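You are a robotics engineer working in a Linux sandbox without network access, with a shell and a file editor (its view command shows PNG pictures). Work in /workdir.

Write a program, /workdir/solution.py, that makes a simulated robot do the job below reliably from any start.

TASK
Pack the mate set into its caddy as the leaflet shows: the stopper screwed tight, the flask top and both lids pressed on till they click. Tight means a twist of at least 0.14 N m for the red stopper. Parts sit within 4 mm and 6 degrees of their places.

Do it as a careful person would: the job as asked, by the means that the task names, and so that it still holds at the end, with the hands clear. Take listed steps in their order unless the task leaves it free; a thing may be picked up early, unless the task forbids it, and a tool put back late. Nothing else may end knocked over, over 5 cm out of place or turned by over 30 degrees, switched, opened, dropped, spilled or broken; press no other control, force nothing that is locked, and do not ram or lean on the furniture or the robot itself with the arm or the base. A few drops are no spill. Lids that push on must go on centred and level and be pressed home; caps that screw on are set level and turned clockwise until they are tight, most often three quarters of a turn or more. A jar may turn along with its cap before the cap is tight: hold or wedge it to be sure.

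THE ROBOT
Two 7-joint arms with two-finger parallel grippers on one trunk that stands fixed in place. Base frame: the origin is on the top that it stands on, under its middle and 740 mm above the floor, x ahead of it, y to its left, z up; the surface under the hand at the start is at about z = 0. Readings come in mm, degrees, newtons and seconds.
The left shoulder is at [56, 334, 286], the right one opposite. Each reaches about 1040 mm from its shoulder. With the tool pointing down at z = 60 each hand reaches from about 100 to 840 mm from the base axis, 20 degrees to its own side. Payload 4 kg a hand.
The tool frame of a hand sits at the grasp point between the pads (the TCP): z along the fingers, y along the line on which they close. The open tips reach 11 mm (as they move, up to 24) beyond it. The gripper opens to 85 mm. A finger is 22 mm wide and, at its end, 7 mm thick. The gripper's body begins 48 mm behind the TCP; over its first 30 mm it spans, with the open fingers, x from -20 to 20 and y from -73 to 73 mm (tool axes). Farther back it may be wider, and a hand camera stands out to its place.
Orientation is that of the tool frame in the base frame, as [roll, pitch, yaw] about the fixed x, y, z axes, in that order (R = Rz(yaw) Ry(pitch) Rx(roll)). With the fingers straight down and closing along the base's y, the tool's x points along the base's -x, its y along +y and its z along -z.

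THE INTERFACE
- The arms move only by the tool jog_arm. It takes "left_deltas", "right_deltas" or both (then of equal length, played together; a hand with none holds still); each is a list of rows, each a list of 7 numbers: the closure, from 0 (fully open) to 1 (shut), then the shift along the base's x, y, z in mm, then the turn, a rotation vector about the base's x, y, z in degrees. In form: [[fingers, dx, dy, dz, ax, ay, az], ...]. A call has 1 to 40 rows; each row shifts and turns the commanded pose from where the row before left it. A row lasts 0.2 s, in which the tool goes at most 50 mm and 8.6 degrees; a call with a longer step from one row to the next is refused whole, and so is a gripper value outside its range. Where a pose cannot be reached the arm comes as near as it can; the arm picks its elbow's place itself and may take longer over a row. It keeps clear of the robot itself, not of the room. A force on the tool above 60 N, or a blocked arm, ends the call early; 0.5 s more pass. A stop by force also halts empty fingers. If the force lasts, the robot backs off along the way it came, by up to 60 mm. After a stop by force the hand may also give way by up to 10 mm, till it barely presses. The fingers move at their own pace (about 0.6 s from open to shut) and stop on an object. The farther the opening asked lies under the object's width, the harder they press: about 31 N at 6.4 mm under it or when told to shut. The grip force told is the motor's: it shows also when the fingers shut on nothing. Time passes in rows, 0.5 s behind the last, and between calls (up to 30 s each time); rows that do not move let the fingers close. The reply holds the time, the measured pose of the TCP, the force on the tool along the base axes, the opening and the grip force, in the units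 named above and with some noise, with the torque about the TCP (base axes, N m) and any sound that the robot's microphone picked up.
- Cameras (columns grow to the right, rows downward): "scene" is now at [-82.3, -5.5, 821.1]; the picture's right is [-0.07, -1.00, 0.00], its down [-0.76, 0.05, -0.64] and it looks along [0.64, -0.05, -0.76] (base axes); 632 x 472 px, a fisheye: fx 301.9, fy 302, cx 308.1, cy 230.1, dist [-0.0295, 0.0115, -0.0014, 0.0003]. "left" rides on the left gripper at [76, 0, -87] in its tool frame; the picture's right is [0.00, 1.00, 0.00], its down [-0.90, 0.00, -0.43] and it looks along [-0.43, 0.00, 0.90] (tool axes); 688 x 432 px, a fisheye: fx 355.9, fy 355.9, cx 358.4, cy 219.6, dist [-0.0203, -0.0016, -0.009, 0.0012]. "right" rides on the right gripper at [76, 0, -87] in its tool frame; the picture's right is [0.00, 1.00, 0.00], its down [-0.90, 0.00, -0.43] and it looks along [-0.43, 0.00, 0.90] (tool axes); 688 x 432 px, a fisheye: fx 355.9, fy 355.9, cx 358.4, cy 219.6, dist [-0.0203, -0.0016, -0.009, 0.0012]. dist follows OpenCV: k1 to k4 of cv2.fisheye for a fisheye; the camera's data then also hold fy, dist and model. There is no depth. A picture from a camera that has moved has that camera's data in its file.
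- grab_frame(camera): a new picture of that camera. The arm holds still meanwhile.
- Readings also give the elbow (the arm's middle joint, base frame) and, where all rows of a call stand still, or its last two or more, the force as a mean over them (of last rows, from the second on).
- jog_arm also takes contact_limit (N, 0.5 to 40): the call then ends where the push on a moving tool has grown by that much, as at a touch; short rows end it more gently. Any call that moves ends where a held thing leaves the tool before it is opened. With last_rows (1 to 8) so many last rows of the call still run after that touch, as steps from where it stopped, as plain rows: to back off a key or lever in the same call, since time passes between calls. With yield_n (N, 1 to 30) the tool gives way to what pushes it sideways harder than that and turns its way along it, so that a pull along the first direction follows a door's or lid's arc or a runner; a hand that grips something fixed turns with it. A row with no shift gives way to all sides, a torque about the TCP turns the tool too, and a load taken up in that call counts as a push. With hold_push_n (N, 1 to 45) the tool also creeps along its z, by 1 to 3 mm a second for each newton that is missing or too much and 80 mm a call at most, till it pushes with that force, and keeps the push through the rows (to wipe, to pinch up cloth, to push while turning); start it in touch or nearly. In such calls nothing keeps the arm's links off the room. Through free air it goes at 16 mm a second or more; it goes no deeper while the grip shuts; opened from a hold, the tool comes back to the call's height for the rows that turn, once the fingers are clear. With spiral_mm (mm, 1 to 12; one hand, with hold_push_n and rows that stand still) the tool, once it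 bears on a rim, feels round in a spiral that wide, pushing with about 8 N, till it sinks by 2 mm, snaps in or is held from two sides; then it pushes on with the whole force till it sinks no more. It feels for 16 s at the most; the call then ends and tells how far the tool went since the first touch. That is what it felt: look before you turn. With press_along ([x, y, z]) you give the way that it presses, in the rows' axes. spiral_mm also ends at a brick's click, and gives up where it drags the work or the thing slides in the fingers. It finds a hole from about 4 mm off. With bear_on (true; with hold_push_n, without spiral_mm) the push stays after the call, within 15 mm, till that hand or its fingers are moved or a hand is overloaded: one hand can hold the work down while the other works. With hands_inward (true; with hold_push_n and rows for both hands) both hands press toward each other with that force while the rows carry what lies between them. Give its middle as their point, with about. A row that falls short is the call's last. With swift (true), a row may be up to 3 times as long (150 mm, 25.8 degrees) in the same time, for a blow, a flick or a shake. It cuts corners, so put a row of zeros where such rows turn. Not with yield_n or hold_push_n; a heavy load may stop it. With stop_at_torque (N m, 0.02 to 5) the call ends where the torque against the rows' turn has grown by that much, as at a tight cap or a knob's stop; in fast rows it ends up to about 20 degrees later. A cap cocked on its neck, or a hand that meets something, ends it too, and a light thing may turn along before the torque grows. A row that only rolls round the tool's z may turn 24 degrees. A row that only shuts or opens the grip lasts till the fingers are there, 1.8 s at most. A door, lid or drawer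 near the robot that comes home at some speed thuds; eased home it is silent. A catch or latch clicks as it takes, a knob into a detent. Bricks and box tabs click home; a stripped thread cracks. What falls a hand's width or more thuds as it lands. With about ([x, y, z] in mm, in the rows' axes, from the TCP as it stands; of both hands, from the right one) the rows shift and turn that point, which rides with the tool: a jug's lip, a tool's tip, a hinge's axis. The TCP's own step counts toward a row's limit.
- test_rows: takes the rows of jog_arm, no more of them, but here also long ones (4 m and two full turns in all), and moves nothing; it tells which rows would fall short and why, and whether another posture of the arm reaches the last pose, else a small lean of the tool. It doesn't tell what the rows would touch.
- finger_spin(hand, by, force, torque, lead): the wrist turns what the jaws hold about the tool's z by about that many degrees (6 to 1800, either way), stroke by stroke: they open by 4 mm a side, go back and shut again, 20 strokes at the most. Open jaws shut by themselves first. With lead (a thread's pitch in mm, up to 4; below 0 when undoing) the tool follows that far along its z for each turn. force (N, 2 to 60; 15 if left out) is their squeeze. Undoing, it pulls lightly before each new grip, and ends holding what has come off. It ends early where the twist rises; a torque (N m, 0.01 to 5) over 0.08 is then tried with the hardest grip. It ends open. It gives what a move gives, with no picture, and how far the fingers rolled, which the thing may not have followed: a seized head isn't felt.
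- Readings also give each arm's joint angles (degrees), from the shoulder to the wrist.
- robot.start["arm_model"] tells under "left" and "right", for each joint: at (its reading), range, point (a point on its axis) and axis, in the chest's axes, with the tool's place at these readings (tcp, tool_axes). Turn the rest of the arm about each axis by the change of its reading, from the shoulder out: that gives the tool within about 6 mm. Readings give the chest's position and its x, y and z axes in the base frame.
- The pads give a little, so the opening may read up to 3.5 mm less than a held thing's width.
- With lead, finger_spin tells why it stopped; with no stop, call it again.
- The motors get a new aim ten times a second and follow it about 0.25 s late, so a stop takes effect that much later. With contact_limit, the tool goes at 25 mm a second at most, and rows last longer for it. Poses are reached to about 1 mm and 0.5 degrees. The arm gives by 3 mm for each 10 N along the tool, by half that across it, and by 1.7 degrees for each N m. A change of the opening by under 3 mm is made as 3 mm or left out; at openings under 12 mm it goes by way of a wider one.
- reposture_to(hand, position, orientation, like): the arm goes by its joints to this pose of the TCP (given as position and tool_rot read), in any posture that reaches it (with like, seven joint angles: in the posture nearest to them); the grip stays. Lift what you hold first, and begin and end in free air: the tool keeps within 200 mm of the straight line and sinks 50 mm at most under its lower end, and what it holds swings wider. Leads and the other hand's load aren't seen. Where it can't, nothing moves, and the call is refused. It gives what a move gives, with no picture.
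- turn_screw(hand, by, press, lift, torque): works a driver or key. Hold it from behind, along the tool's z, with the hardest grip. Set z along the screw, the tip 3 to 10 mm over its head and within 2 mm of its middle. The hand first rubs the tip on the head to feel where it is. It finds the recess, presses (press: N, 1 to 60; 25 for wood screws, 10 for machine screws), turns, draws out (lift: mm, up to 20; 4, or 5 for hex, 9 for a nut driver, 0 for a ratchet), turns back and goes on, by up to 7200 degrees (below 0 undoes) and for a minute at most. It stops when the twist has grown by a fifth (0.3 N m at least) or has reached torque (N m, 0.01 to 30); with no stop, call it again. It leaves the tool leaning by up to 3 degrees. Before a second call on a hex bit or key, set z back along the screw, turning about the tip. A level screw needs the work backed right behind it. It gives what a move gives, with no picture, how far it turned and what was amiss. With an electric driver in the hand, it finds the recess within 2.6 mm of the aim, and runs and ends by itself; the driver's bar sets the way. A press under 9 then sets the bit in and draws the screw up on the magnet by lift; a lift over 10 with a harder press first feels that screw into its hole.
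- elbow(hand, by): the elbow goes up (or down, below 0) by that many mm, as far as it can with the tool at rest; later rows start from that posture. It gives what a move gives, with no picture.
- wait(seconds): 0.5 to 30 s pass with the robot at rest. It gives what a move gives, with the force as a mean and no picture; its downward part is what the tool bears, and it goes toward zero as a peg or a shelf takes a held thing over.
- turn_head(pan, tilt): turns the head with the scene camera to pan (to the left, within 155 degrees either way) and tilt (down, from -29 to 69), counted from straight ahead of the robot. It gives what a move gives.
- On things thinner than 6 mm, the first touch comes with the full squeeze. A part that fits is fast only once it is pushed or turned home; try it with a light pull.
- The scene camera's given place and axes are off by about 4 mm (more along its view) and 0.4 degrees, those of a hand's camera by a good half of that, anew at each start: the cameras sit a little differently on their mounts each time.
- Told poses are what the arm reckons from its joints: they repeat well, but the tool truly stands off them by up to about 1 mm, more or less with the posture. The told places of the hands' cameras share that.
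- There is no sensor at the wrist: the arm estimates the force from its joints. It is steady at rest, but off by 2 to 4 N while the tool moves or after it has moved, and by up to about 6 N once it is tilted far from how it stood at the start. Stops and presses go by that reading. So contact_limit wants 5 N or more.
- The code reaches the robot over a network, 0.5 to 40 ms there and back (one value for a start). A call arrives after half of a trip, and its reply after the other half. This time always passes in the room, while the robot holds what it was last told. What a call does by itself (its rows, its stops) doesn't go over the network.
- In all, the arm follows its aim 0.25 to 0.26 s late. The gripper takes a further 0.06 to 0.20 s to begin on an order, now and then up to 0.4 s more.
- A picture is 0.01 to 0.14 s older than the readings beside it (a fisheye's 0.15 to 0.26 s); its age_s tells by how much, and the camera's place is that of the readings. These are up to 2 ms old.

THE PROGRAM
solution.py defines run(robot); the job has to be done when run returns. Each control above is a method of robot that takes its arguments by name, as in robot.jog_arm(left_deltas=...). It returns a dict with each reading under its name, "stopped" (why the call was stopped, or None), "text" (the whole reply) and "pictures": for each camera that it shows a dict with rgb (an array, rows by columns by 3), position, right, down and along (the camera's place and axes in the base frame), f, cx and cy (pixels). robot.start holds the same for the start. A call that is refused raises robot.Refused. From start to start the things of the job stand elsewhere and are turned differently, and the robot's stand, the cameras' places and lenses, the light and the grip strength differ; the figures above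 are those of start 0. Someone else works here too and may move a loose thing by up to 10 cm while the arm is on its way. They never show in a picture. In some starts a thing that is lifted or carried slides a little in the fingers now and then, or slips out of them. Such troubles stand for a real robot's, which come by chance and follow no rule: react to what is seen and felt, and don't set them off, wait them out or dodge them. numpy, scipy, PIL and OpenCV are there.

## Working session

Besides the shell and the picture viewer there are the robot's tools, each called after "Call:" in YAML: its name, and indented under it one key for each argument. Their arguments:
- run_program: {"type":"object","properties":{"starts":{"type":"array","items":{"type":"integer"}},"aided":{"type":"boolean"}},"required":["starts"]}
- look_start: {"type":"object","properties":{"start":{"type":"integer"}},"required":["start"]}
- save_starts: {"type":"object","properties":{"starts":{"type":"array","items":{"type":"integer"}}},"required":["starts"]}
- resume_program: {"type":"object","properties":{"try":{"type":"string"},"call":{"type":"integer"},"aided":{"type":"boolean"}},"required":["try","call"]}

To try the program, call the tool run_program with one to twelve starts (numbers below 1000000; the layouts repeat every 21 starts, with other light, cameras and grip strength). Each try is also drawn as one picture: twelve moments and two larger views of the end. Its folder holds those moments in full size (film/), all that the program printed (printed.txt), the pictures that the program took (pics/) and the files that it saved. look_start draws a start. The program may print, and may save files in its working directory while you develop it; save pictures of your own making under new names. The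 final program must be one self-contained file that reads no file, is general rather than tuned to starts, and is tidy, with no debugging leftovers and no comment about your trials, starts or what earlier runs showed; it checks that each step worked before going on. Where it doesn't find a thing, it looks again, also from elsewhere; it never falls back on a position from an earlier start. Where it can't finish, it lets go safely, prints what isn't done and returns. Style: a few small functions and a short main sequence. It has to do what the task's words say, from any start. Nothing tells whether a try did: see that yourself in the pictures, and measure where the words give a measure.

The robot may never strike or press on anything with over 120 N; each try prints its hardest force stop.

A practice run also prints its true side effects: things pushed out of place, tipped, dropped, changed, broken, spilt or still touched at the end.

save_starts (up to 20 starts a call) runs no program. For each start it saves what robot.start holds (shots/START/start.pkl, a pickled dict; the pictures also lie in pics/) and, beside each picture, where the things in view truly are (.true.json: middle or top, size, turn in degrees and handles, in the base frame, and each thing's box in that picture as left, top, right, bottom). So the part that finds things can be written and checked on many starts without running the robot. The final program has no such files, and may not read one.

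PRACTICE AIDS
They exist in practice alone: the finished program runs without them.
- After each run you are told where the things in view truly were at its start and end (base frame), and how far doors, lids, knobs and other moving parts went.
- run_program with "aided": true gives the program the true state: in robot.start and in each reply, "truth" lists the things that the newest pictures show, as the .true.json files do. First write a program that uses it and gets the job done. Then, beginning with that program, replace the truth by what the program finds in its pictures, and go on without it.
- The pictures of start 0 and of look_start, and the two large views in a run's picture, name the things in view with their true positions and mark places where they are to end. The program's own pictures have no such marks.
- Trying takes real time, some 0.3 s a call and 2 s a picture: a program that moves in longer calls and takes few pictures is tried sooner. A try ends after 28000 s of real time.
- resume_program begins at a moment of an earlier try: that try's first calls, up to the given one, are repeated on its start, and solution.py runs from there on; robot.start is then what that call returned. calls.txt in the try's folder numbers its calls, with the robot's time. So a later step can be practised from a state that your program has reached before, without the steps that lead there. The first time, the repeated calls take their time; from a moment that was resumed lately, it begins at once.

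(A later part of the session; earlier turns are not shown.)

```bash
cd /workdir && ls -la && wc -l src/*.py
```

```text
total 196
drwxr-xr-x 10 agent agent  4096 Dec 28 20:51 .
drwxr-xr-x 22 root  root   4096 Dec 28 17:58 ..
-rw-r--r--  1 agent agent  1263 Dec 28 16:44 base0.py
drwxr-xr-x  2 agent agent  4096 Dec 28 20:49 data
-rw-r--r--  1 agent agent  1644 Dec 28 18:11 dev0.py
-rw-r--r--  1 agent agent 11775 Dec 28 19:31 dev1.py
-rw-r--r--  1 agent agent  1905 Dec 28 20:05 dev2.py
-rwxr-xr-x  1 agent agent   116 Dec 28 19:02 exp.sh
-rw-r--r--  1 agent agent   796 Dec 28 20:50 fake.py
-rw-r--r--  1 agent agent  1256 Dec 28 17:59 kin.py
-rw-r--r--  1 agent agent  1050 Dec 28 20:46 lib.py
-rw-r--r--  1 agent agent   971 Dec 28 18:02 look1.py
-rw-r--r--  1 agent agent   509 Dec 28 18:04 mont.py
drwxr-xr-x  2 agent agent  4096 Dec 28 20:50 old
-rwxr-xr-x  1 agent agent   200 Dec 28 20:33 par.sh
drwxr-xr-x  2 agent agent  4096 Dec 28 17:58 pics
drwxr-xr-x 33 agent agent  4096 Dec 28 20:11 runs
drwxr-xr-x 22 agent agent  4096 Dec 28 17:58 shots
-rw-r--r--  1 agent agent 26470 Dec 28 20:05 solution.py
drwxr-xr-x  2 agent agent  4096 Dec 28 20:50 src
drwxr-xr-x  3 agent agent  4096 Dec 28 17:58 start0
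-rw-r--r--  1 agent agent  2032 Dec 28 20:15 t_col.py
-rw-r--r--  1 agent agent  1714 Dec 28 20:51 t_dbg.py
-rw-r--r--  1 agent agent   984 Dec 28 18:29 t_geo.py
-rw-r--r--  1 agent agent   627 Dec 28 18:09 t_kin.py
-rw-r--r--  1 agent agent   915 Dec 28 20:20 t_leaf.py
-rw-r--r--  1 agent agent   628 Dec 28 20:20 t_leaf2.py
-rw-r--r--  1 agent agent   499 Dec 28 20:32 t_maps.py
-rw-r--r--  1 agent agent  1192 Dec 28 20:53 t_mkworld.py
-rw-r--r--  1 agent agent  3113 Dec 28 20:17 t_opt.py
-rw-r--r--  1 agent agent  1990 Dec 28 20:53 t_plan.py
-rw-r--r--  1 agent agent  1194 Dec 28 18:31 t_pock.py
-rw-r--r--  1 agent agent   894 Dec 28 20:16 t_prof.py
-rw-r--r--  1 agent agent  2013 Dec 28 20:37 t_search.py
-rw-r--r--  1 agent agent   165 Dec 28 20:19 t_show.py
-rw-r--r--  1 agent agent   458 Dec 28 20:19 t_tab.py
-rw-r--r--  1 agent agent   540 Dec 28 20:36 t_table.py
-rw-r--r--  1 agent agent   577 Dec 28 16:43 truthtab.py
-rw-r--r--  1 agent agent  3045 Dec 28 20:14 util.py
drwxr-xr-x  2 agent agent  4096 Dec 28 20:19 v
   94 src/a_geom.py
   90 src/b_arm.py
  224 src/d_parts.py
  134 src/e_vision.py
   89 src/f_search.py
  199 src/g_motion.py
  166 src/h_cell.py
  123 src/i_plan.py
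  250 src/j_steps.py
 1369 total
```

```bash
cd /workdir && cat src/a_geom.py src/b_arm.py src/d_parts.py
```

```text
from collections import Counter, namedtuple
from contextlib import suppress
from functools import cached_property
from itertools import product

import cv2
import numpy as np
from scipy.spatial import cKDTree
from scipy.spatial.transform import Rotation

UP = np.array([0.0, 0.0, 1.0])


# ---------------------------------------------------------------- geometry (mm, degrees, 4 x 4 poses)

def norm(v):
    return np.linalg.norm(v, axis=-1)


def unit(v):
    return v / np.maximum(norm(v), 1e-9)[..., None]


def angle(a, b):
    return np.degrees(np.arccos(np.clip((unit(a) * unit(b)).sum(-1), -1, 1)))


def pose(position=(0, 0, 0), axes=np.eye(3)):
    position = np.asarray(position, float)
    out = np.zeros(np.broadcast_shapes(position.shape[:-1], axes.shape[:-2]) + (4, 4))
    out[..., :3, :3], out[..., :3, 3], out[..., 3, 3] = axes, position, 1
    return out


def turn(axis, degrees):
    """Poses that turn about the x, y or z axis (0, 1, 2)."""
    a, i, j = np.radians(degrees), (axis + 1) % 3, (axis + 2) % 3
    out = np.zeros(np.shape(a) + (4, 4)) + np.eye(4)
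    out[..., i, i] = out[..., j, j] = np.cos(a)
    out[..., j, i], out[..., i, j] = np.sin(a), -np.sin(a)
    return out


def upright(position, axis=UP):
    """The pose at a position whose z lies along an axis, by the shortest turn."""
    axis = unit(np.asarray(axis, float))
    heading = np.degrees(np.arctan2(axis[..., 1], axis[..., 0]))
    return pose(position) @ turn(2, heading) @ turn(1, angle(axis, UP)) @ turn(2, -heading)


def apply(poses, points):
    return np.asarray(points, float) @ np.swapaxes(poses[..., :3, :3], -1, -2) + poses[..., None, :3, 3]


def shifted(poses, by):
    return pose(by) @ poses


def grid(*ranges):
    return [a.ravel() for a in np.meshgrid(*ranges, indexing="ij")]


class Solid:
    """A box (three half sizes) or a cylinder (radius, half height) around a pose."""

    def __init__(self, place, half, margin=0.0):
        self.place, self.half, self.margin = place, np.array(half, float), margin

    def distance(self, points):
        local = np.abs((points - self.place[:3, 3]) @ self.place[:3, :3])
        sides = [local[..., 0], local[..., 1]] if len(self.half) == 3 else [np.hypot(local[..., 0], local[..., 1])]
        gaps = [side - half for side, half in zip(sides + [local[..., 2]], self.half)]
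        outside = np.sqrt(sum(np.maximum(gap, 0) ** 2 for gap in gaps))
        return outside + np.minimum(np.maximum.reduce(gaps), 0) - self.margin


def rod(a, b, radius, margin=0.0):
    a, b = np.asarray(a, float), np.asarray(b, float)
    return Solid(upright((a + b) / 2, b - a), (radius, norm(b - a) / 2), margin)


def clearance(centres, radii, solids, table=0.0):
    """The least gap between each set of balls and the solids or the table; exact up to 60 mm."""
    flat = centres.reshape(-1, 3)
    gaps, squares, widest = flat[:, 2] - table, (flat * flat).sum(1), np.max(radii)
    for solid in solids:
        middle = solid.place[:3, 3]
        near = squares - flat @ (2 * middle) < (norm(solid.half) + solid.margin + widest + 60) ** 2 - middle @ middle
        gaps[near] = np.minimum(gaps[near], solid.distance(flat[near]))
    return (gaps.reshape(centres.shape[:-1]) - radii).min(-1)


def shortfall(have, want):
    return np.maximum(0, want - have)


# ---------------------------------------------------------------- the arm's shape and reach

OPEN = 85.0
CAMERA = pose((76, 0, -87), np.array([[0, 1, 0], [-0.9026, 0, -0.4305], [-0.4305, 0, 0.9026]]).T)
TWISTS = np.array([0.0, -25, 25, -50, 50, -80, 80])


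def tip_reach(width):
    """How far the finger tips stand beyond the TCP at an opening."""
    return np.sqrt(57.15 ** 2 - (width / 2 - 5) ** 2) - 32.1


def hand_balls(width):
    """Balls (x, y, z, radius in the tool frame) that fill the gripper and its camera."""
    y, z = width / 2, tip_reach(width)
    knuckle = np.array([55 + 8 * min(1, width / 40), -63 - width * 0.28])
    half = [(x, y + 3.5, z - back, 3.5) for x in (-8, 0, 8) for back in (3, 10, 18, 26, 34)]
    half += [(x, y + 8, z - back, 5) for x in (-3, 3) for back in (11, 20, 30)]
    half += [(x, y + out, z - back, 8) for x in (-7, 7) for out, back in ((8, 44), (23, 50))]
    half += [(x, *(knuckle * t + (1 - t) * np.array([y + 24, z - 50])), 9) for x in (-6, 6) for t in (0.35, 0.7, 1)]
    half += [(x, 8 + y / 2, -60, 11) for x in (-9, 9)] + [(0, 24, -82, 21), (0, 45, -82, 14)]
    half += [(-44, 9, -94, 15), (-44, 9, -112, 15), (80, 8, -100, 19), (62, 30, -152, 20)]
    middle = [(x, 0, -60, 12) for x in (-8, 8)] + [(0, 0, -118, 38), (0, 0, -145, 42), (50, 0, -113, 12), (62, 0, -152, 20)]
    return np.array(half + [(x, -y, z, r) for x, y, z, r in half] + middle)


def wrap(degrees):
    return (degrees + 180) % 360 - 180


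class Linkage:
    """An arm whose joints, when all read zero, turn about z, y, z, y, z, y and z."""

    def __init__(self, start, side):
        model, chest = start["arm_model"][side], pose(start["chest position"], np.array(start["chest axes"]).T)
        self.low, self.high = np.array(model["range"]).T
        points, axes, back = [], [], chest
        for point, axis, reading in zip(model["point"], unit(np.array(model["axis"])), model["at"]):
            points.append(apply(back, [point])[0])
            axes.append(back[:3, :3] @ axis)
            undo = Rotation.from_rotvec(-reading * axis, degrees=True).as_matrix()
            back = back @ pose(point, undo) @ pose(-np.array(point))
        tool = back @ pose(model["tcp"], np.array(model["tool_axes"]).T)
        self.signs = np.sign(np.sum(axes, 1))
        self.shoulder = np.r_[points[0][:2], points[1][2]]
        self.links = np.diff([self.shoulder, points[2], points[3], points[5]], axis=0)
        self.tool = pose(tool[:3, 3] - points[5], np.round(tool[:3, :3]))

    def frames(self, joints):
        """The elbow's and the wrist's place and the tool's pose."""
        a = np.moveaxis(joints * self.signs, -1, 0)
        upper = pose(self.shoulder) @ turn(2, a[0]) @ turn(1, a[1]) @ pose(self.links[0]) @ turn(2, a[2])
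        elbow = upper @ pose(self.links[1])
        wrist = elbow @ turn(1, a[3]) @ pose(self.links[2])
        return elbow[..., :3, 3], wrist[..., :3, 3], wrist @ turn(2, a[4]) @ turn(1, a[5]) @ turn(2, a[6]) @ self.tool

    def solve(self, tools, twist, bend):
        """Joint angles for tool poses, given joint 3 and the sign of joint 6; NaN where there are none."""
        hand = tools @ np.linalg.inv(self.tool)
        goal, (first, second, third) = hand[..., :3, 3] - self.shoulder, self.links
        roll = turn(2, twist * self.signs[2])
        upper = first @ roll[..., :3, :3] + second
        with np.errstate(invalid="ignore"):
            span = (norm(goal) ** 2 - norm(upper) ** 2 - third @ third) / 2 - upper[..., 1] * third[1]
            a4 = np.degrees(np.arctan2(upper[..., 0], upper[..., 2])
                            + np.arccos(span / third[2] / norm(upper[..., ::2])))
            arm = pose(first) @ roll @ pose(second) @ turn(1, a4) @ pose(third)
            tip = arm[..., :3, 3]
            a2 = np.degrees(np.arctan2(-tip[..., 0], tip[..., 2]) + np.arccos(goal[..., 2] / norm(tip[..., ::2])))
        arm = turn(1, a2) @ arm
        a1 = np.degrees(np.arctan2(goal[..., 1], goal[..., 0]) - np.arctan2(arm[..., 1, 3], arm[..., 0, 3]))
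        rest = np.swapaxes((turn(2, a1) @ arm)[..., :3, :3], -1, -2) @ hand[..., :3, :3]
        a5 = np.degrees(np.arctan2(bend * rest[..., 1, 2], bend * rest[..., 0, 2]))
        a6 = bend * np.degrees(np.arccos(np.clip(rest[..., 2, 2], -1, 1)))
        a7 = np.degrees(np.arctan2(bend * rest[..., 2, 1], -bend * rest[..., 2, 0]))
        return wrap(np.stack(np.broadcast_arrays(a1, a2, twist * self.signs[2], a4, a5, a6, a7), -1) * self.signs)

    def slack(self, joints):
        """Degrees left to the nearest joint limit; below zero where a posture can't be had."""
        return np.nan_to_num(np.minimum(joints - self.low, self.high - joints).min(-1), nan=-1.0)

    def limb_balls(self, joints):
        elbow, wrist, tool = self.frames(joints)
        flange = tool[..., :3, 3] - 185 * tool[..., :3, 2]
        spans = [(self.shoulder, elbow, 8), (elbow, wrist, 7), (wrist, flange, 4)]
        centres = [a + (b - a) * step / n for a, b, n in spans for step in range(1, n + 1)]
        radii = np.array([54] * 6 + [62, 68, 58] + [48] * 4 + [50, 56, 52, 46, 44, 44], float)
        return np.stack(centres, -2), radii, tool


# ---------------------------------------------------------------- the things

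PAINTS = {  # hue and saturation, each from and to
    "red": (-20, 11, 0.42, 1), "brown": (13, 27, 0.42, 0.85), "orange": (23, 34, 0.57, 1), "gold": (34, 47, 0.56, 1),
    "green": (64, 135, 0.39, 1), "blue": (170, 235, 0.17, 1), "white": (-60, 55, 0, 0.22), "table": (62, 130, 0.12, 0.3)}
BOARD = 8.0


def circle(radius, spacing=2.5):
    """Points on a circle round the z axis, and their tangents."""
    a = np.linspace(0, 2 * np.pi, max(8, int(2 * np.pi * radius / spacing)), endpoint=False)
    return radius * np.c_[np.cos(a), np.sin(a), 0 * a], np.c_[-np.sin(a), np.cos(a), 0 * a]


def polyline(corners, spacing):
    """Points along a line through corners, and their tangents."""
    corners = np.array(corners, float)
    sides = [np.linspace(a, b, int(norm(b - a) / spacing))[1:-1] for a, b in zip(corners, corners[1:])]
    return np.vstack(sides), unit(np.vstack([np.gradient(side, axis=0) for side in sides]))


def joined(pieces):
    return tuple(np.concatenate(column) for column in zip(*pieces))


def evenly(count, *columns):
    """So many rows of the columns, spread evenly."""
    return [column[np.linspace(0, len(column) - 1, count).round().astype(int)] for column in columns]


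class Thing:
    """Something on the table. Its key is a point within its main paint."""

    place, packed, lost = None, False, False

    @property
    def middle(self):
        return apply(self.place, [UP * self.height / 2])[0]

    def stances(self):
        """The ways in which it may rest, by the height of its key."""
        return [turn(2, np.arange(0, 360, 10))]

    def patterns(self, eyes):
        """For each eye: a turn that faces it, edge points, their tangents, painted spots, their paints,
        and spots beside it."""
        paints = np.full(len(self.spots), list(PAINTS).index(self.paint))
        return np.eye(4), *(column[None] for column in (*evenly(150, *self.outline(None)), self.spots, paints, self.beside))

    def likelihood(self, places):
        """How likely it is to rest in each of these places (0 to 1)."""
        return 1.0

    def hull(self):
        return apply(self.place, self.outline(None)[0])


class Caddy(Thing):
    HALF = np.array([148.0, 55.0, 23.0])
    POCKETS = {"flask": (-108, 8, 29.9), "green tin": (-36, 12, 26.9), "white tin": (30, 16, 22.8),
               "gourd": (102, 6, 34.2), "straw": (-2, -38, 6.8), "brush": (58, -38, 5.3)}
    name, paint, height, radius, key = "caddy", "brown", 46.0, 55.0, UP * 46
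    spots = np.stack(grid(np.linspace(-140, 140, 9), (-47, 0, 47), [46.0]), -1)
    beside = np.stack(grid((-175, 175), (-40, 0, 40), [23.0]), -1)

    def solids(self):
        return [Solid(self.place @ pose(UP * self.HALF[2]), self.HALF)]

    def hull(self):
        return np.r_[super().hull(), super().hull() * (1, 1, 0)]

    def outline(self, eye):
        pieces = [polyline(self.HALF * [(-1, -1, 0), (1, -1, 0), (1, 1, 0), (-1, 1, 0), (-1, -1, 0)], 4)]
        points, tangents = joined(pieces + [(circle(r)[0] + (x, y, 0), circle(r)[1]) for x, y, r in self.POCKETS.values()])
        return points + UP * self.height, tangents


class Leaflet(Thing):
    """A board that leans back over its foot plate."""

    FACE = pose((0, -20, 132)) @ turn(0, 60)
    name, paint, height, radius, key = "leaflet", "white", 265.0, 100.0, np.array([0, 15.0, 195])
    spots = np.r_[apply(FACE, np.stack(grid(np.linspace(-200, 200, 7), (-40, 20, 80, 140), [0.0]), -1)),
                  np.stack(grid(np.linspace(-195, 195, 5), [80], [2.0]), -1)]
    beside = np.stack(grid((-170, -60, 60, 170), [-125], [0.0]), -1)

    def solids(self):
        return [Solid(self.place @ self.FACE, (210, 153, 3), 3), Solid(self.place, (210, 96, 4), 3),
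                Solid(self.place @ pose((0, 30, 50)), (135, 60, 50)), Solid(self.place @ pose((0, 40, 110)), (135, 35, 60))]

    def outline(self, eye):
        foot, top, back = ([(x, y, z) for x in (-210, 210)] for y, z in ((-96, 2), (56, 264), (96, 2)))
        return polyline([foot[0], foot[1], top[1], top[0], foot[0], back[0], back[1], foot[1]], 6)


class Part(Thing):
    """A round part, all told as (radius, height) from its foot: its profile, the circles that show on it and
    circles on which its paints lie, the main paint first. Its bands are the heights between which it may be held."""

    def __init__(self, name, key, bands, profile, rings, coats):
        self.name, self.key, self.bands, self.profile = name, UP * key, bands, np.array(profile, float)
        self.radius, self.height = self.profile.max(0)
        self.rings, self.coats, self.paint, self.thin = rings, coats, next(iter(coats)), self.radius < 10
        eyes = apply(pose(UP * self.height / 2) @ turn(1, np.arange(5, 180, 10)), [UP * 400])[:, 0]
        self.templates = [np.array(column) for column in zip(*(
            evenly(48, *self.outline(eye)) + evenly(12, *self.painted(eye)) + evenly(10, self.around(eye)) for eye in eyes))]

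    def radius_at(self, z):
        return np.interp(z, self.profile[:, 1], self.profile[:, 0], left=0, right=0)

    def solids(self, place=None):
        place = self.place if place is None else place
        radii, heights = self.profile.T
        wide = radii > 0.86 * self.radius
        spans = [(self.radius, heights[wide].min(), heights[wide].max()), (radii[~wide].max(initial=0), 0, self.height)]
        return [Solid(place @ pose(UP * (low + high) / 2), (r, (high - low) / 2)) for r, low, high in spans if r]

    def balls(self, place):
        heights = np.linspace(2, self.height - 2, 2 + int(self.height / 16))
        rims = [circle(max(r - 2, 0.1), 12)[0] + UP * z for z, r in zip(heights, self.radius_at(heights))]
        return np.c_[apply(place, np.vstack(rims)), np.full(sum(map(len, rims)), 2.0)]

    def gap(self, points):
        """How far points in its own frame lie outside it."""
        corners = np.r_[[(0, 0)], self.profile, [(0, self.height)]]
        skin = np.vstack([np.linspace(a, b, 2 + int(norm(b - a))) for a, b in zip(corners, corners[1:])])
        flat = np.stack([norm(points[..., :2]), points[..., 2]], -1)
        return cKDTree(skin).query(flat)[0] * np.sign(flat[..., 0] - self.radius_at(flat[..., 1]) + 1e-6)

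    def shows(self, points, eye):
        rays = points[:, None] + unit(eye - points)[:, None] * (1.5 * 1.3 ** np.arange(18))[:, None]
        return (norm(rays[..., :2]) >= self.radius_at(rays[..., 2]) - 0.3).all(1)

    def outline(self, eye):
        """The edge points that an eye sees, with their tangents; all in the part's own frame."""
        pieces = [(circle(r)[0] + UP * z, circle(r)[1]) for r, z in self.rings]
        radii, heights = self.profile.T
        slopes = np.diff(radii) / np.diff(heights)
        grazed = np.arccos(np.clip((radii[:-1] + slopes * (eye[2] - heights[:-1])) / max(norm(eye[:2]), 1e-6), -1, 1))
        for k, a in enumerate(grazed):
            corner = np.array([*self.profile[k], a])
            spans = [(corner, np.array([*self.profile[k + 1], a]))] if 0 < a < np.pi and abs(slopes[k]) < 2 else []
            if k and tuple(self.profile[k]) not in self.rings and abs(slopes[k - 1:k + 1]).max() < 2:
                spans.append((corner, np.array([*self.profile[k], grazed[k - 1]])))
            for start, end in spans:
                count = int(round(norm((end - start) * (1, 1, radii[k])) / 2.2))
                r, z, off = (start + (end - start) * (np.arange(count)[:, None] + [[[0.5]], [[0.51]]]) / max(count, 1)).T
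                for a in np.arctan2(eye[1], eye[0]) + np.array([off, -off]):
                    points = np.stack([r * np.cos(a), r * np.sin(a), z], -1)
                    pieces.append((points[:, 0], unit(points[:, 1] - points[:, 0])))
        points, tangents = joined(pieces)
        return points[self.shows(points, eye)], tangents[self.shows(points, eye)]

    def painted(self, eye):
        """The painted spots that face an eye, and their paints."""
        rings = [(circle(r, 6)[0] + UP * z, paint) for paint, coat in self.coats.items() for r, z in coat]
        spots, paints = joined((ring, np.full(len(ring), list(PAINTS).index(paint))) for ring, paint in rings)
        wall = norm(spots[:, :2]) > self.radius_at(spots[:, 2]) - 0.5
        rank = self.shows(spots, eye) * 1 + (~wall | (angle(spots * (1, 1, 0), eye) < 62))
        return spots[rank == rank.max()], paints[rank == rank.max()]

    def around(self, eye):
        """Spots that an eye sees just beside the main paint."""
        ring = circle(self.radius + 7, 3)[0] + self.key
        sights = ring[:, None] + unit(eye - ring)[:, None] * np.arange(-150, 150, 2)[:, None]
        return ring[np.min([solid.distance(sights) for solid in self.solids(np.eye(4))], (0, 2)) > 4]

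    def patterns(self, eyes):
        bins = np.minimum(angle(eyes - UP * self.height / 2, UP) // 10, 17).astype(int)
        return turn(2, np.degrees(np.arctan2(eyes[:, 1], eyes[:, 0]))), *(column[bins] for column in self.templates)

    def hull(self):
        return self.balls(self.place)[:, :3]

    def lowest(self, places):
        slants = np.stack([-norm(places[..., :2, 2]), places[..., 2, 2]], -1)
        return places[..., 2, 3] + (slants @ self.profile.T).min(-1)

    def likelihood(self, places):
        afloat = np.maximum(np.abs(self.lowest(places) - BOARD / 2) - BOARD / 2 - 1, 0)
        tilt = angle(places[..., :3, 2], UP)
        odds = np.interp(tilt, (4, 12), (1, 0.8)) if self.thin else np.interp(tilt, (22, 35, 60, 105, 120), (1, .9, 1, 1, .85))
        return odds / (1 + (afloat / 6) ** 2)

    def stances(self):
        headings = turn(2, np.arange(0, 360, 20 if self.height < 120 else 12))
        ways = [turn(1, [0]), headings @ turn(1, 144 if "lid" in self.name else 90)]
        ways += [turn(1, [180])] if self.name in ("stopper", "flask top") else []
        return [shifted(way, UP * (BOARD / 2 - self.lowest(way[0]))) for way in ways]


def make_parts():
    lids = [Part(f"{paint} lid", 12, [(14, 26.5), (0, 13.75)],
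                 [(r, 0), (r, 13.75), (8, 13.85), (8, 26), (6.7, 28)], [(r, 0), (r, 13.75), (6.7, 28)],
                 {paint: [(r - 7, 13.9), (r, 7)], "brown": [(2, 28)]}) for paint, r in (("green", 27), ("white", 23))]
    return lids + [
        Part("flask", 75, [(40, 140)],
             [(27, 0), (29, 2), (29, 140), (25, 140.1), (25, 146.75), (19, 149), (19, 165)],
             [(27, 0), (29, 140), (25, 146.75), (19, 165), (14.75, 165)],
             {"blue": [(29, z) for z in (12, 70, 128)], "white": [(19, 157)]}),
        Part("stopper", 21, [(13.6, 29)],
             [(12, 0), (14, 2), (14, 13.5), (17.7, 13.6), (17.7, 29)], [(12, 0), (17.7, 13.6), (17.7, 29)],
             {"red": [(17.7, 21), (11, 29)], "white": [(7, 0)]}),
        Part("flask top", 27, [(12, 49.5)],
             [(29, 0), (29, 49.75), (26, 53)], [(29, 0), (29, 49.75), (26, 53)],
             {"white": [(29, 25), (17, 53)]}),
        Part("green tin", 45, [(30, 89.5)],
             [(25.25, 0), (26, 2.75), (26, 89.5), (23.5, 89.6), (23.5, 100)],
             [(25.25, 0), (26, 89.5), (23.5, 100)], {"green": [(26, z) for z in (12, 45, 78)]}),
        Part("white tin", 37, [(25, 74)],
             [(21, 0), (22, 2.5), (22, 74), (19.5, 74.1), (19.5, 85)], [(21, 0), (22, 74), (19, 85)],
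             {"white": [(22, 12), (22, 38), (22, 64), (10, 85)]}),
        Part("gourd", 30, [(64, 78), (21, 35)],
             [(20, 0), (28.5, 8), (32, 17), (33.3, 28), (31.8, 40), (30, 52), (27, 64.25), (26.5, 78)],
             [(20, 0), (27, 64.25), (26.5, 78), (21.75, 78)], {"brown": [(32, 17), (31.8, 40), (30, 52)]}),
        Part("straw", 128, [(114, 133)],
             [(6, 0), (6, 32.5), (3.5, 35.5), (3.5, 112), (5.7, 114), (5.7, 133), (3.5, 135), (3.5, 168)],
             [(3.5, 168)], {"gold": [(5.7, 118), (5.7, 129), (3.5, 145), (3.5, 160)]}),
        Part("brush", 130, [(114, 147)],
             [(4.5, 0), (4.5, 49.5), (1.5, 49.6), (1.5, 108), (5.75, 114), (5.75, 147.5), (4.5, 150)],
             [(4.5, 49.5), (4.5, 150)], {"orange": [(5.75, z) for z in (118, 130, 143)]}),
    ]
```

```bash
cd /workdir && cat src/e_vision.py src/f_search.py
```

```text
# ---------------------------------------------------------------- measuring by edges

def unblocked(local, balls):
    """Whether the sight from a camera to points passes some balls; all in the camera's frame."""
    balls = balls[balls[:, 2] > 0.3 * norm(balls[:, :3])]
    along = np.minimum(unit(local) @ balls[:, :3].T, norm(local)[..., None])
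    return (norm(balls[:, :3]) ** 2 - along ** 2 > (balls[:, 3] + 2.5) ** 2).all(-1)


class View:
    """A fisheye picture, the pose it was taken from and the balls (x, y, z, radius) that block its sight."""

    def __init__(self, picture, place, balls):
        self.place, self.rgb = place, picture["rgb"]
        balls = np.c_[self.local(balls[:, :3]), balls[:, 3]]
        self.blockers = balls[balls[:, 2] > 0.3 * norm(balls[:, :3])]
        self.focal, self.centre = np.array([picture["f"], picture["fy"]]), np.array([picture["cx"], picture["cy"]])
        self.bend = np.r_[picture["dist"][::-1], 1]
        lab = cv2.cvtColor(self.rgb.astype(np.float32) / 255, cv2.COLOR_RGB2Lab)
        self.lab = cv2.GaussianBlur(lab, (0, 0), 0.7)
        self.grain = max(0.35, np.percentile(norm(np.diff(self.lab[::3, 100:-100], axis=1)), 35))

    def local(self, points):
        return (points - self.place[:3, 3]) @ self.place[:3, :3]

    def pixels(self, local):
        off = np.maximum(np.hypot(local[..., 0], local[..., 1]), 1e-6)
        theta = np.arctan2(off, local[..., 2])
        return self.centre + self.focal * local[..., :2] * (theta * np.polyval(self.bend, theta ** 2) / off)[..., None]

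    def project(self, points):
        return self.pixels(self.local(points))

    def sees(self, points, solids=()):
        local = self.local(points)
        pixels, size = self.pixels(local), np.array(self.rgb.shape[1::-1])
        seen = (pixels > 4).all(-1) & (pixels < size - 5).all(-1) & (local[..., 2] > 0.56 * norm(local))
        rays = points[..., None, :] + unit(self.place[:3, 3] - points)[..., None, :] * np.arange(2.0, 300, 9)[:, None]
        return seen & unblocked(local, self.blockers) & (clearance(rays, 0, solids, table=-100) > 1.5)

    @cached_property
    def maps(self):
        """Layers from 0 to 255: edges in eight directions, then each paint."""
        dx, dy = cv2.Sobel(self.lab, -1, 1, 0) / 4, cv2.Sobel(self.lab, -1, 0, 1) / 4
        strong = np.maximum(np.sqrt((dx * dx + dy * dy).sum(-1)) / self.grain - 2, 0)
        normal = np.arctan2(2 * (dx * dy).sum(-1), (dx * dx - dy * dy).sum(-1))
        layers = []
        for a in np.arange(8, dtype=np.float32) * np.pi / 4:
            edge = cv2.dilate(strong / (strong + 10) * np.maximum(np.cos(normal - a), 0) ** 2, np.ones((3, 3)))
            layers.append(1.6 * cv2.GaussianBlur(edge, (0, 0), 1.2) - cv2.blur(edge, (21, 21)))
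        hue, rich, _ = cv2.split(cv2.cvtColor(cv2.GaussianBlur(self.rgb / np.float32(255), (0, 0), 0.8), cv2.COLOR_RGB2HSV))
        for low, high, pale, deep in PAINTS.values():
            off_hue = np.radians(np.maximum(np.abs(wrap(hue - (low + high) / 2)) - (high - low) / 2, 0)) * rich
            layers.append(np.exp(-(off_hue ** 2 + (rich - np.clip(rich, pale, deep)) ** 2) / 0.045 ** 2))
        return (255 * np.clip(layers, 0, 1)).astype(np.uint8)

    def mask(self, things):
        """Leaves the robot and these things out of a search."""
        self.free = np.zeros(self.rgb.shape[:2], np.uint8)
        cv2.circle(self.free, self.centre.astype(int).tolist(), int(self.focal[0] * 0.96), 1, -1)
        for *centre, radius in self.blockers:
            size = self.focal[0] * np.arcsin(min(1, (radius + 2.5) / norm(centre)))
            cv2.circle(self.free, self.pixels(np.array(centre)).astype(int).tolist(), int(size), 0, -1)
        for thing in things:
            local = self.local(thing.hull())
            if (local[:, 2] > 0).sum() > 2:
                cv2.fillConvexPoly(self.free, cv2.convexHull(self.pixels(local[local[:, 2] > 0]).astype(np.int32)), 0)
        self.free[[0, -1]] = self.free[:, [0, -1]] = 0

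    def look_up(self, layers, pixels):
        """What the maps hold at pixels (0 to 1), and whether the sight is free there."""
        columns, rows = np.moveaxis(np.clip(pixels + 0.5, 0, np.array(self.free.shape[::-1]) - 1).astype(int), -1, 0)
        free = self.free[rows, columns]
        return self.maps[layers, rows, columns] * free / 255, free

    def sample(self, image, pixels):
        flat = pixels.reshape(len(pixels), -1, 2).astype(np.float32)
        found = cv2.remap(image, flat, None, cv2.INTER_LINEAR, borderMode=cv2.BORDER_REPLICATE)
        return found.reshape(pixels.shape[:-1] + image.shape[2:])

    def edges_across(self, pixels, normals, reach):
        """The offsets along each normal at which there is an edge, and how sure each is (0 to 1)."""
        steps = np.arange(-reach - 1, reach + 1.1, 0.5)
        lines = pixels[:, None, None] + normals[:, None, None] * steps[:, None, None]
        lines = lines + (normals[:, ::-1] * (1, -1))[:, None, None] * np.array([-1.3, 0, 1.3])[:, None]
        colours = self.sample(self.lab, lines).mean(2)
        slope = norm(colours[:, 2:] - colours[:, :-2]) / self.grain
        before, at, after = slope[:, :-2], slope[:, 1:-1], slope[:, 2:]
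        peak = (at >= before) & (at > after)
        offsets = steps[2:-2] + 0.25 * np.where(peak, (before - after) / np.minimum(before - 2 * at + after, -1e-6), 0)
        strong = np.maximum(at - 1.2, 0)
        return offsets, peak * strong / (strong + 2.5)


def nudge(amounts):
    """The pose for a small shift (mm) and turn (degrees)."""
    return pose(amounts[..., :3]) @ turn(0, amounts[..., 3]) @ turn(1, amounts[..., 4]) @ turn(2, amounts[..., 5])


def fit(thing, place, views, give, solids=(), frame=None, mount_give=0.0):
    """Moves a thing's outline onto the edges in the views.

    give: how far it may shift and turn along the axes of frame (else the base's, at its middle);
    mount_give: the same for the camera. Gives the pose, the share of the outline that is met in the worst view,
    and the camera's correction.
    """
    frame = pose(apply(place, [UP * thing.height / 2])[0]) if frame is None else frame
    scale, inner = np.r_[give, np.zeros(6) + mount_give], np.linalg.inv(frame) @ place
    state, probes = np.zeros(12), np.r_[np.zeros((1, 12)), np.eye(12) * 0.01]
    for blur in (6, 6, 4, 4, 2.5, 2.5, 1.5, 1.5, 1, 1, 0.7, 0.7):
        amounts = (state + probes) * scale
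        places, mounts = frame @ nudge(amounts[:, :6]) @ inner, nudge(amounts[:, 6:])
        rows, misses, weights, shares = [np.eye(12)], [-state], [np.ones(12)], []
        for view in views:
            to_camera = np.linalg.inv(view.place @ mounts) @ places
            points, tangents = thing.outline(np.linalg.inv(to_camera[0])[:3, 3])
            seen = view.sees(apply(places[0], points), solids)
            if seen.sum() < 20:
                continue
            pixels = view.pixels(apply(to_camera, points[seen]))
            along = view.pixels(apply(to_camera[0], (points + tangents)[seen])) - pixels[0]
            normals, length = unit(along[:, ::-1] * (1, -1)), np.minimum(norm(along), 1.0)
            offsets, sure = view.edges_across(pixels[0], normals, int(2.5 * blur + 1))
            pull = sure * np.exp(-0.5 * (offsets / blur) ** 2)
            pick = np.arange(len(pull)), pull.argmax(1)
            rows.append(((pixels[1:] - pixels[0]) * normals).sum(-1).T / 0.01)
            misses.append(offsets[pick])
            weights.append(pull[pick] * length / (2 * blur) ** 2)
            shares.append(np.average(np.minimum(2 * pull[pick], 1), weights=length))
        rows, misses, weights = np.vstack(rows), np.concatenate(misses), np.concatenate(weights)
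        state += np.linalg.solve(rows.T * weights @ rows, rows.T @ (weights * misses))
    return frame @ nudge(state[:6] * scale[:6]) @ inner, min(shares, default=0.0), nudge(state[6:] * scale[6:])


# ---------------------------------------------------------------- searching

PITCH, TABLE = 6.0, (670, 400, 1)
FLOOR_PLAN = np.stack(np.meshgrid(np.arange(-240, 1200, PITCH), np.arange(-1100, 1100, PITCH), [0.0]), -1)[:, :, 0]


def paint_plan(paint, region, height, views):
    """For each cell in a region of the floor plan, the share of the views that show a paint at a height over it."""
    points, plan = FLOOR_PLAN[region] + UP * height, np.zeros(region.shape)
    total, count = 0.0, 0.4
    for view in views:
        share, free = view.look_up(8 + list(PAINTS).index(paint), view.project(points))
        weight = free * np.minimum(1, 500 / norm(view.local(points))) ** 2
        total, count = total + share * weight, count + weight
    plan[region] = total / count
    return plan


def find_table(view):
    """The table's top as a box: the one of its size that covers most of its paint."""
    view.mask([])
    plan = paint_plan("table", np.ones(FLOOR_PLAN.shape[:2], bool), 0, [view])[::2, ::2] > 0.15
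    offsets = np.stack(np.meshgrid(*[np.arange(-66, 67) * 2 * PITCH] * 2, [0]), -1)[:, :, 0]
    fits = []
    for heading in range(0, 180, 2):
        shape = Solid(turn(2, heading), TABLE).distance(offsets) < 0
        cover = cv2.filter2D(plan * 1.0, -1, shape / shape.sum(), borderType=cv2.BORDER_CONSTANT)
        fits.append((cover.max(), heading, FLOOR_PLAN[::2, ::2].reshape(-1, 3)[cover.argmax()]))
    _, heading, middle = max(fits)
    return Solid(pose(middle) @ turn(2, heading), TABLE)


def evidence(thing, places, views):
    """How well edges and paints bear out a thing at each of the places (0 to 1)."""
    total, count = np.zeros((2, len(places))), np.full(len(places), 0.5)
    keys = apply(places, [thing.key])[:, 0]
    for view in views:
        seen = view.look_up(0, view.project(keys))[1] | (not isinstance(thing, Part)) > 0
        if not seen.any():
            continue
        to_camera = np.linalg.inv(view.place) @ places[seen]
        facing, points, tangents, spots, paints, beside = thing.patterns(np.linalg.inv(to_camera)[:, :3, 3])
        pixels, ahead, spots, beside = (view.pixels(apply(to_camera @ facing, some))
                                        for some in (points, points + tangents, spots, beside))
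        normals = np.arctan2(ahead[..., 0] - pixels[..., 0], pixels[..., 1] - ahead[..., 1])
        looks = [view.look_up(np.round(normals * 8 / np.pi).astype(int) % 8, pixels), view.look_up(8 + paints, spots),
                 view.look_up(8 + list(PAINTS).index(thing.paint), beside)]
        edges, inside, outside = (found.sum(1) / (free.sum(1) + 0.5) for found, free in looks)
        weight = (looks[0][1].mean(1) * np.minimum(1, 500 / norm(view.local(keys[seen])))) ** 2
        total[:, seen] += weight * np.array([edges, inside - 0.7 * outside])
        count[seen] += weight
    edges, paint = total / count
    return np.sqrt((edges + 0.05) * np.maximum(paint + 0.3, 0.01) / 1.365) * thing.likelihood(places)


def distinct(thing, places, scores, count, apart):
    """The best of the places, leaving out those that are like a better one."""
    ends = apply(places, [thing.key, (0, 0, 0), UP * thing.height, (100 * (not isinstance(thing, Part)), 0, 0)])
    left, kept = scores + 1e-6, []
    while len(kept) < count and left.max() > 0:
        kept.append(left.argmax())
        left[norm(ends - ends[kept[-1]]).max(1) < apart] = 0
    return places[kept], scores[kept]


def search(thing, views, region, known):
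    """The likeliest places of a thing over a region of the floor plan, with their evidence, the best first."""
    dice, guesses = np.random.default_rng(0), []
    for view in views:
        view.mask(known)
    for stances in thing.stances():
        keys, stride = apply(stances, [thing.key])[:, 0], 1 + int(thing.radius / 40)
        plan = cv2.GaussianBlur(paint_plan(thing.paint, region, keys[0, 2], views), (0, 0), thing.radius / PITCH / 2.5)
        plan, cells = plan[::stride, ::stride].ravel(), FLOOR_PLAN[::stride, ::stride].reshape(-1, 3)
        best = np.argsort(-plan)[:min(5000 // len(stances), 1500, 1 + (plan > 0.35 * plan.max()).sum())]
        guesses.append(shifted(stances, cells[best, None] - keys * (1, 1, 0)).reshape(-1, 4, 4))
    places = np.concatenate(guesses)
    scores = np.concatenate([evidence(thing, some, views) for some in np.array_split(places, 6)])
    places, scores = distinct(thing, places, scores, 24, max(10, thing.radius / 2))
    stir = np.array([3, 3, 2.5, *[min(6, 400 / thing.height)] * 3] if isinstance(thing, Part) else [8, 8, 0, 0, 0, 3])
    for size in (1.5, 1.5, 1, 1, 0.7, 0.7, 0.5, 0.3):
        pivots = pose(apply(places, [thing.key]))
        tries = pivots @ nudge(dice.normal(0, size, (len(places), 14, 6)) * stir) @ np.linalg.inv(pivots) @ places[:, None]
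        tries[:, 0] = places
        scores = evidence(thing, tries.reshape(-1, 4, 4), views).reshape(len(places), -1)
        places, scores = tries[np.arange(len(places)), scores.argmax(1)], scores.max(1)
    return distinct(thing, places, scores, 4, max(25, thing.radius))
```

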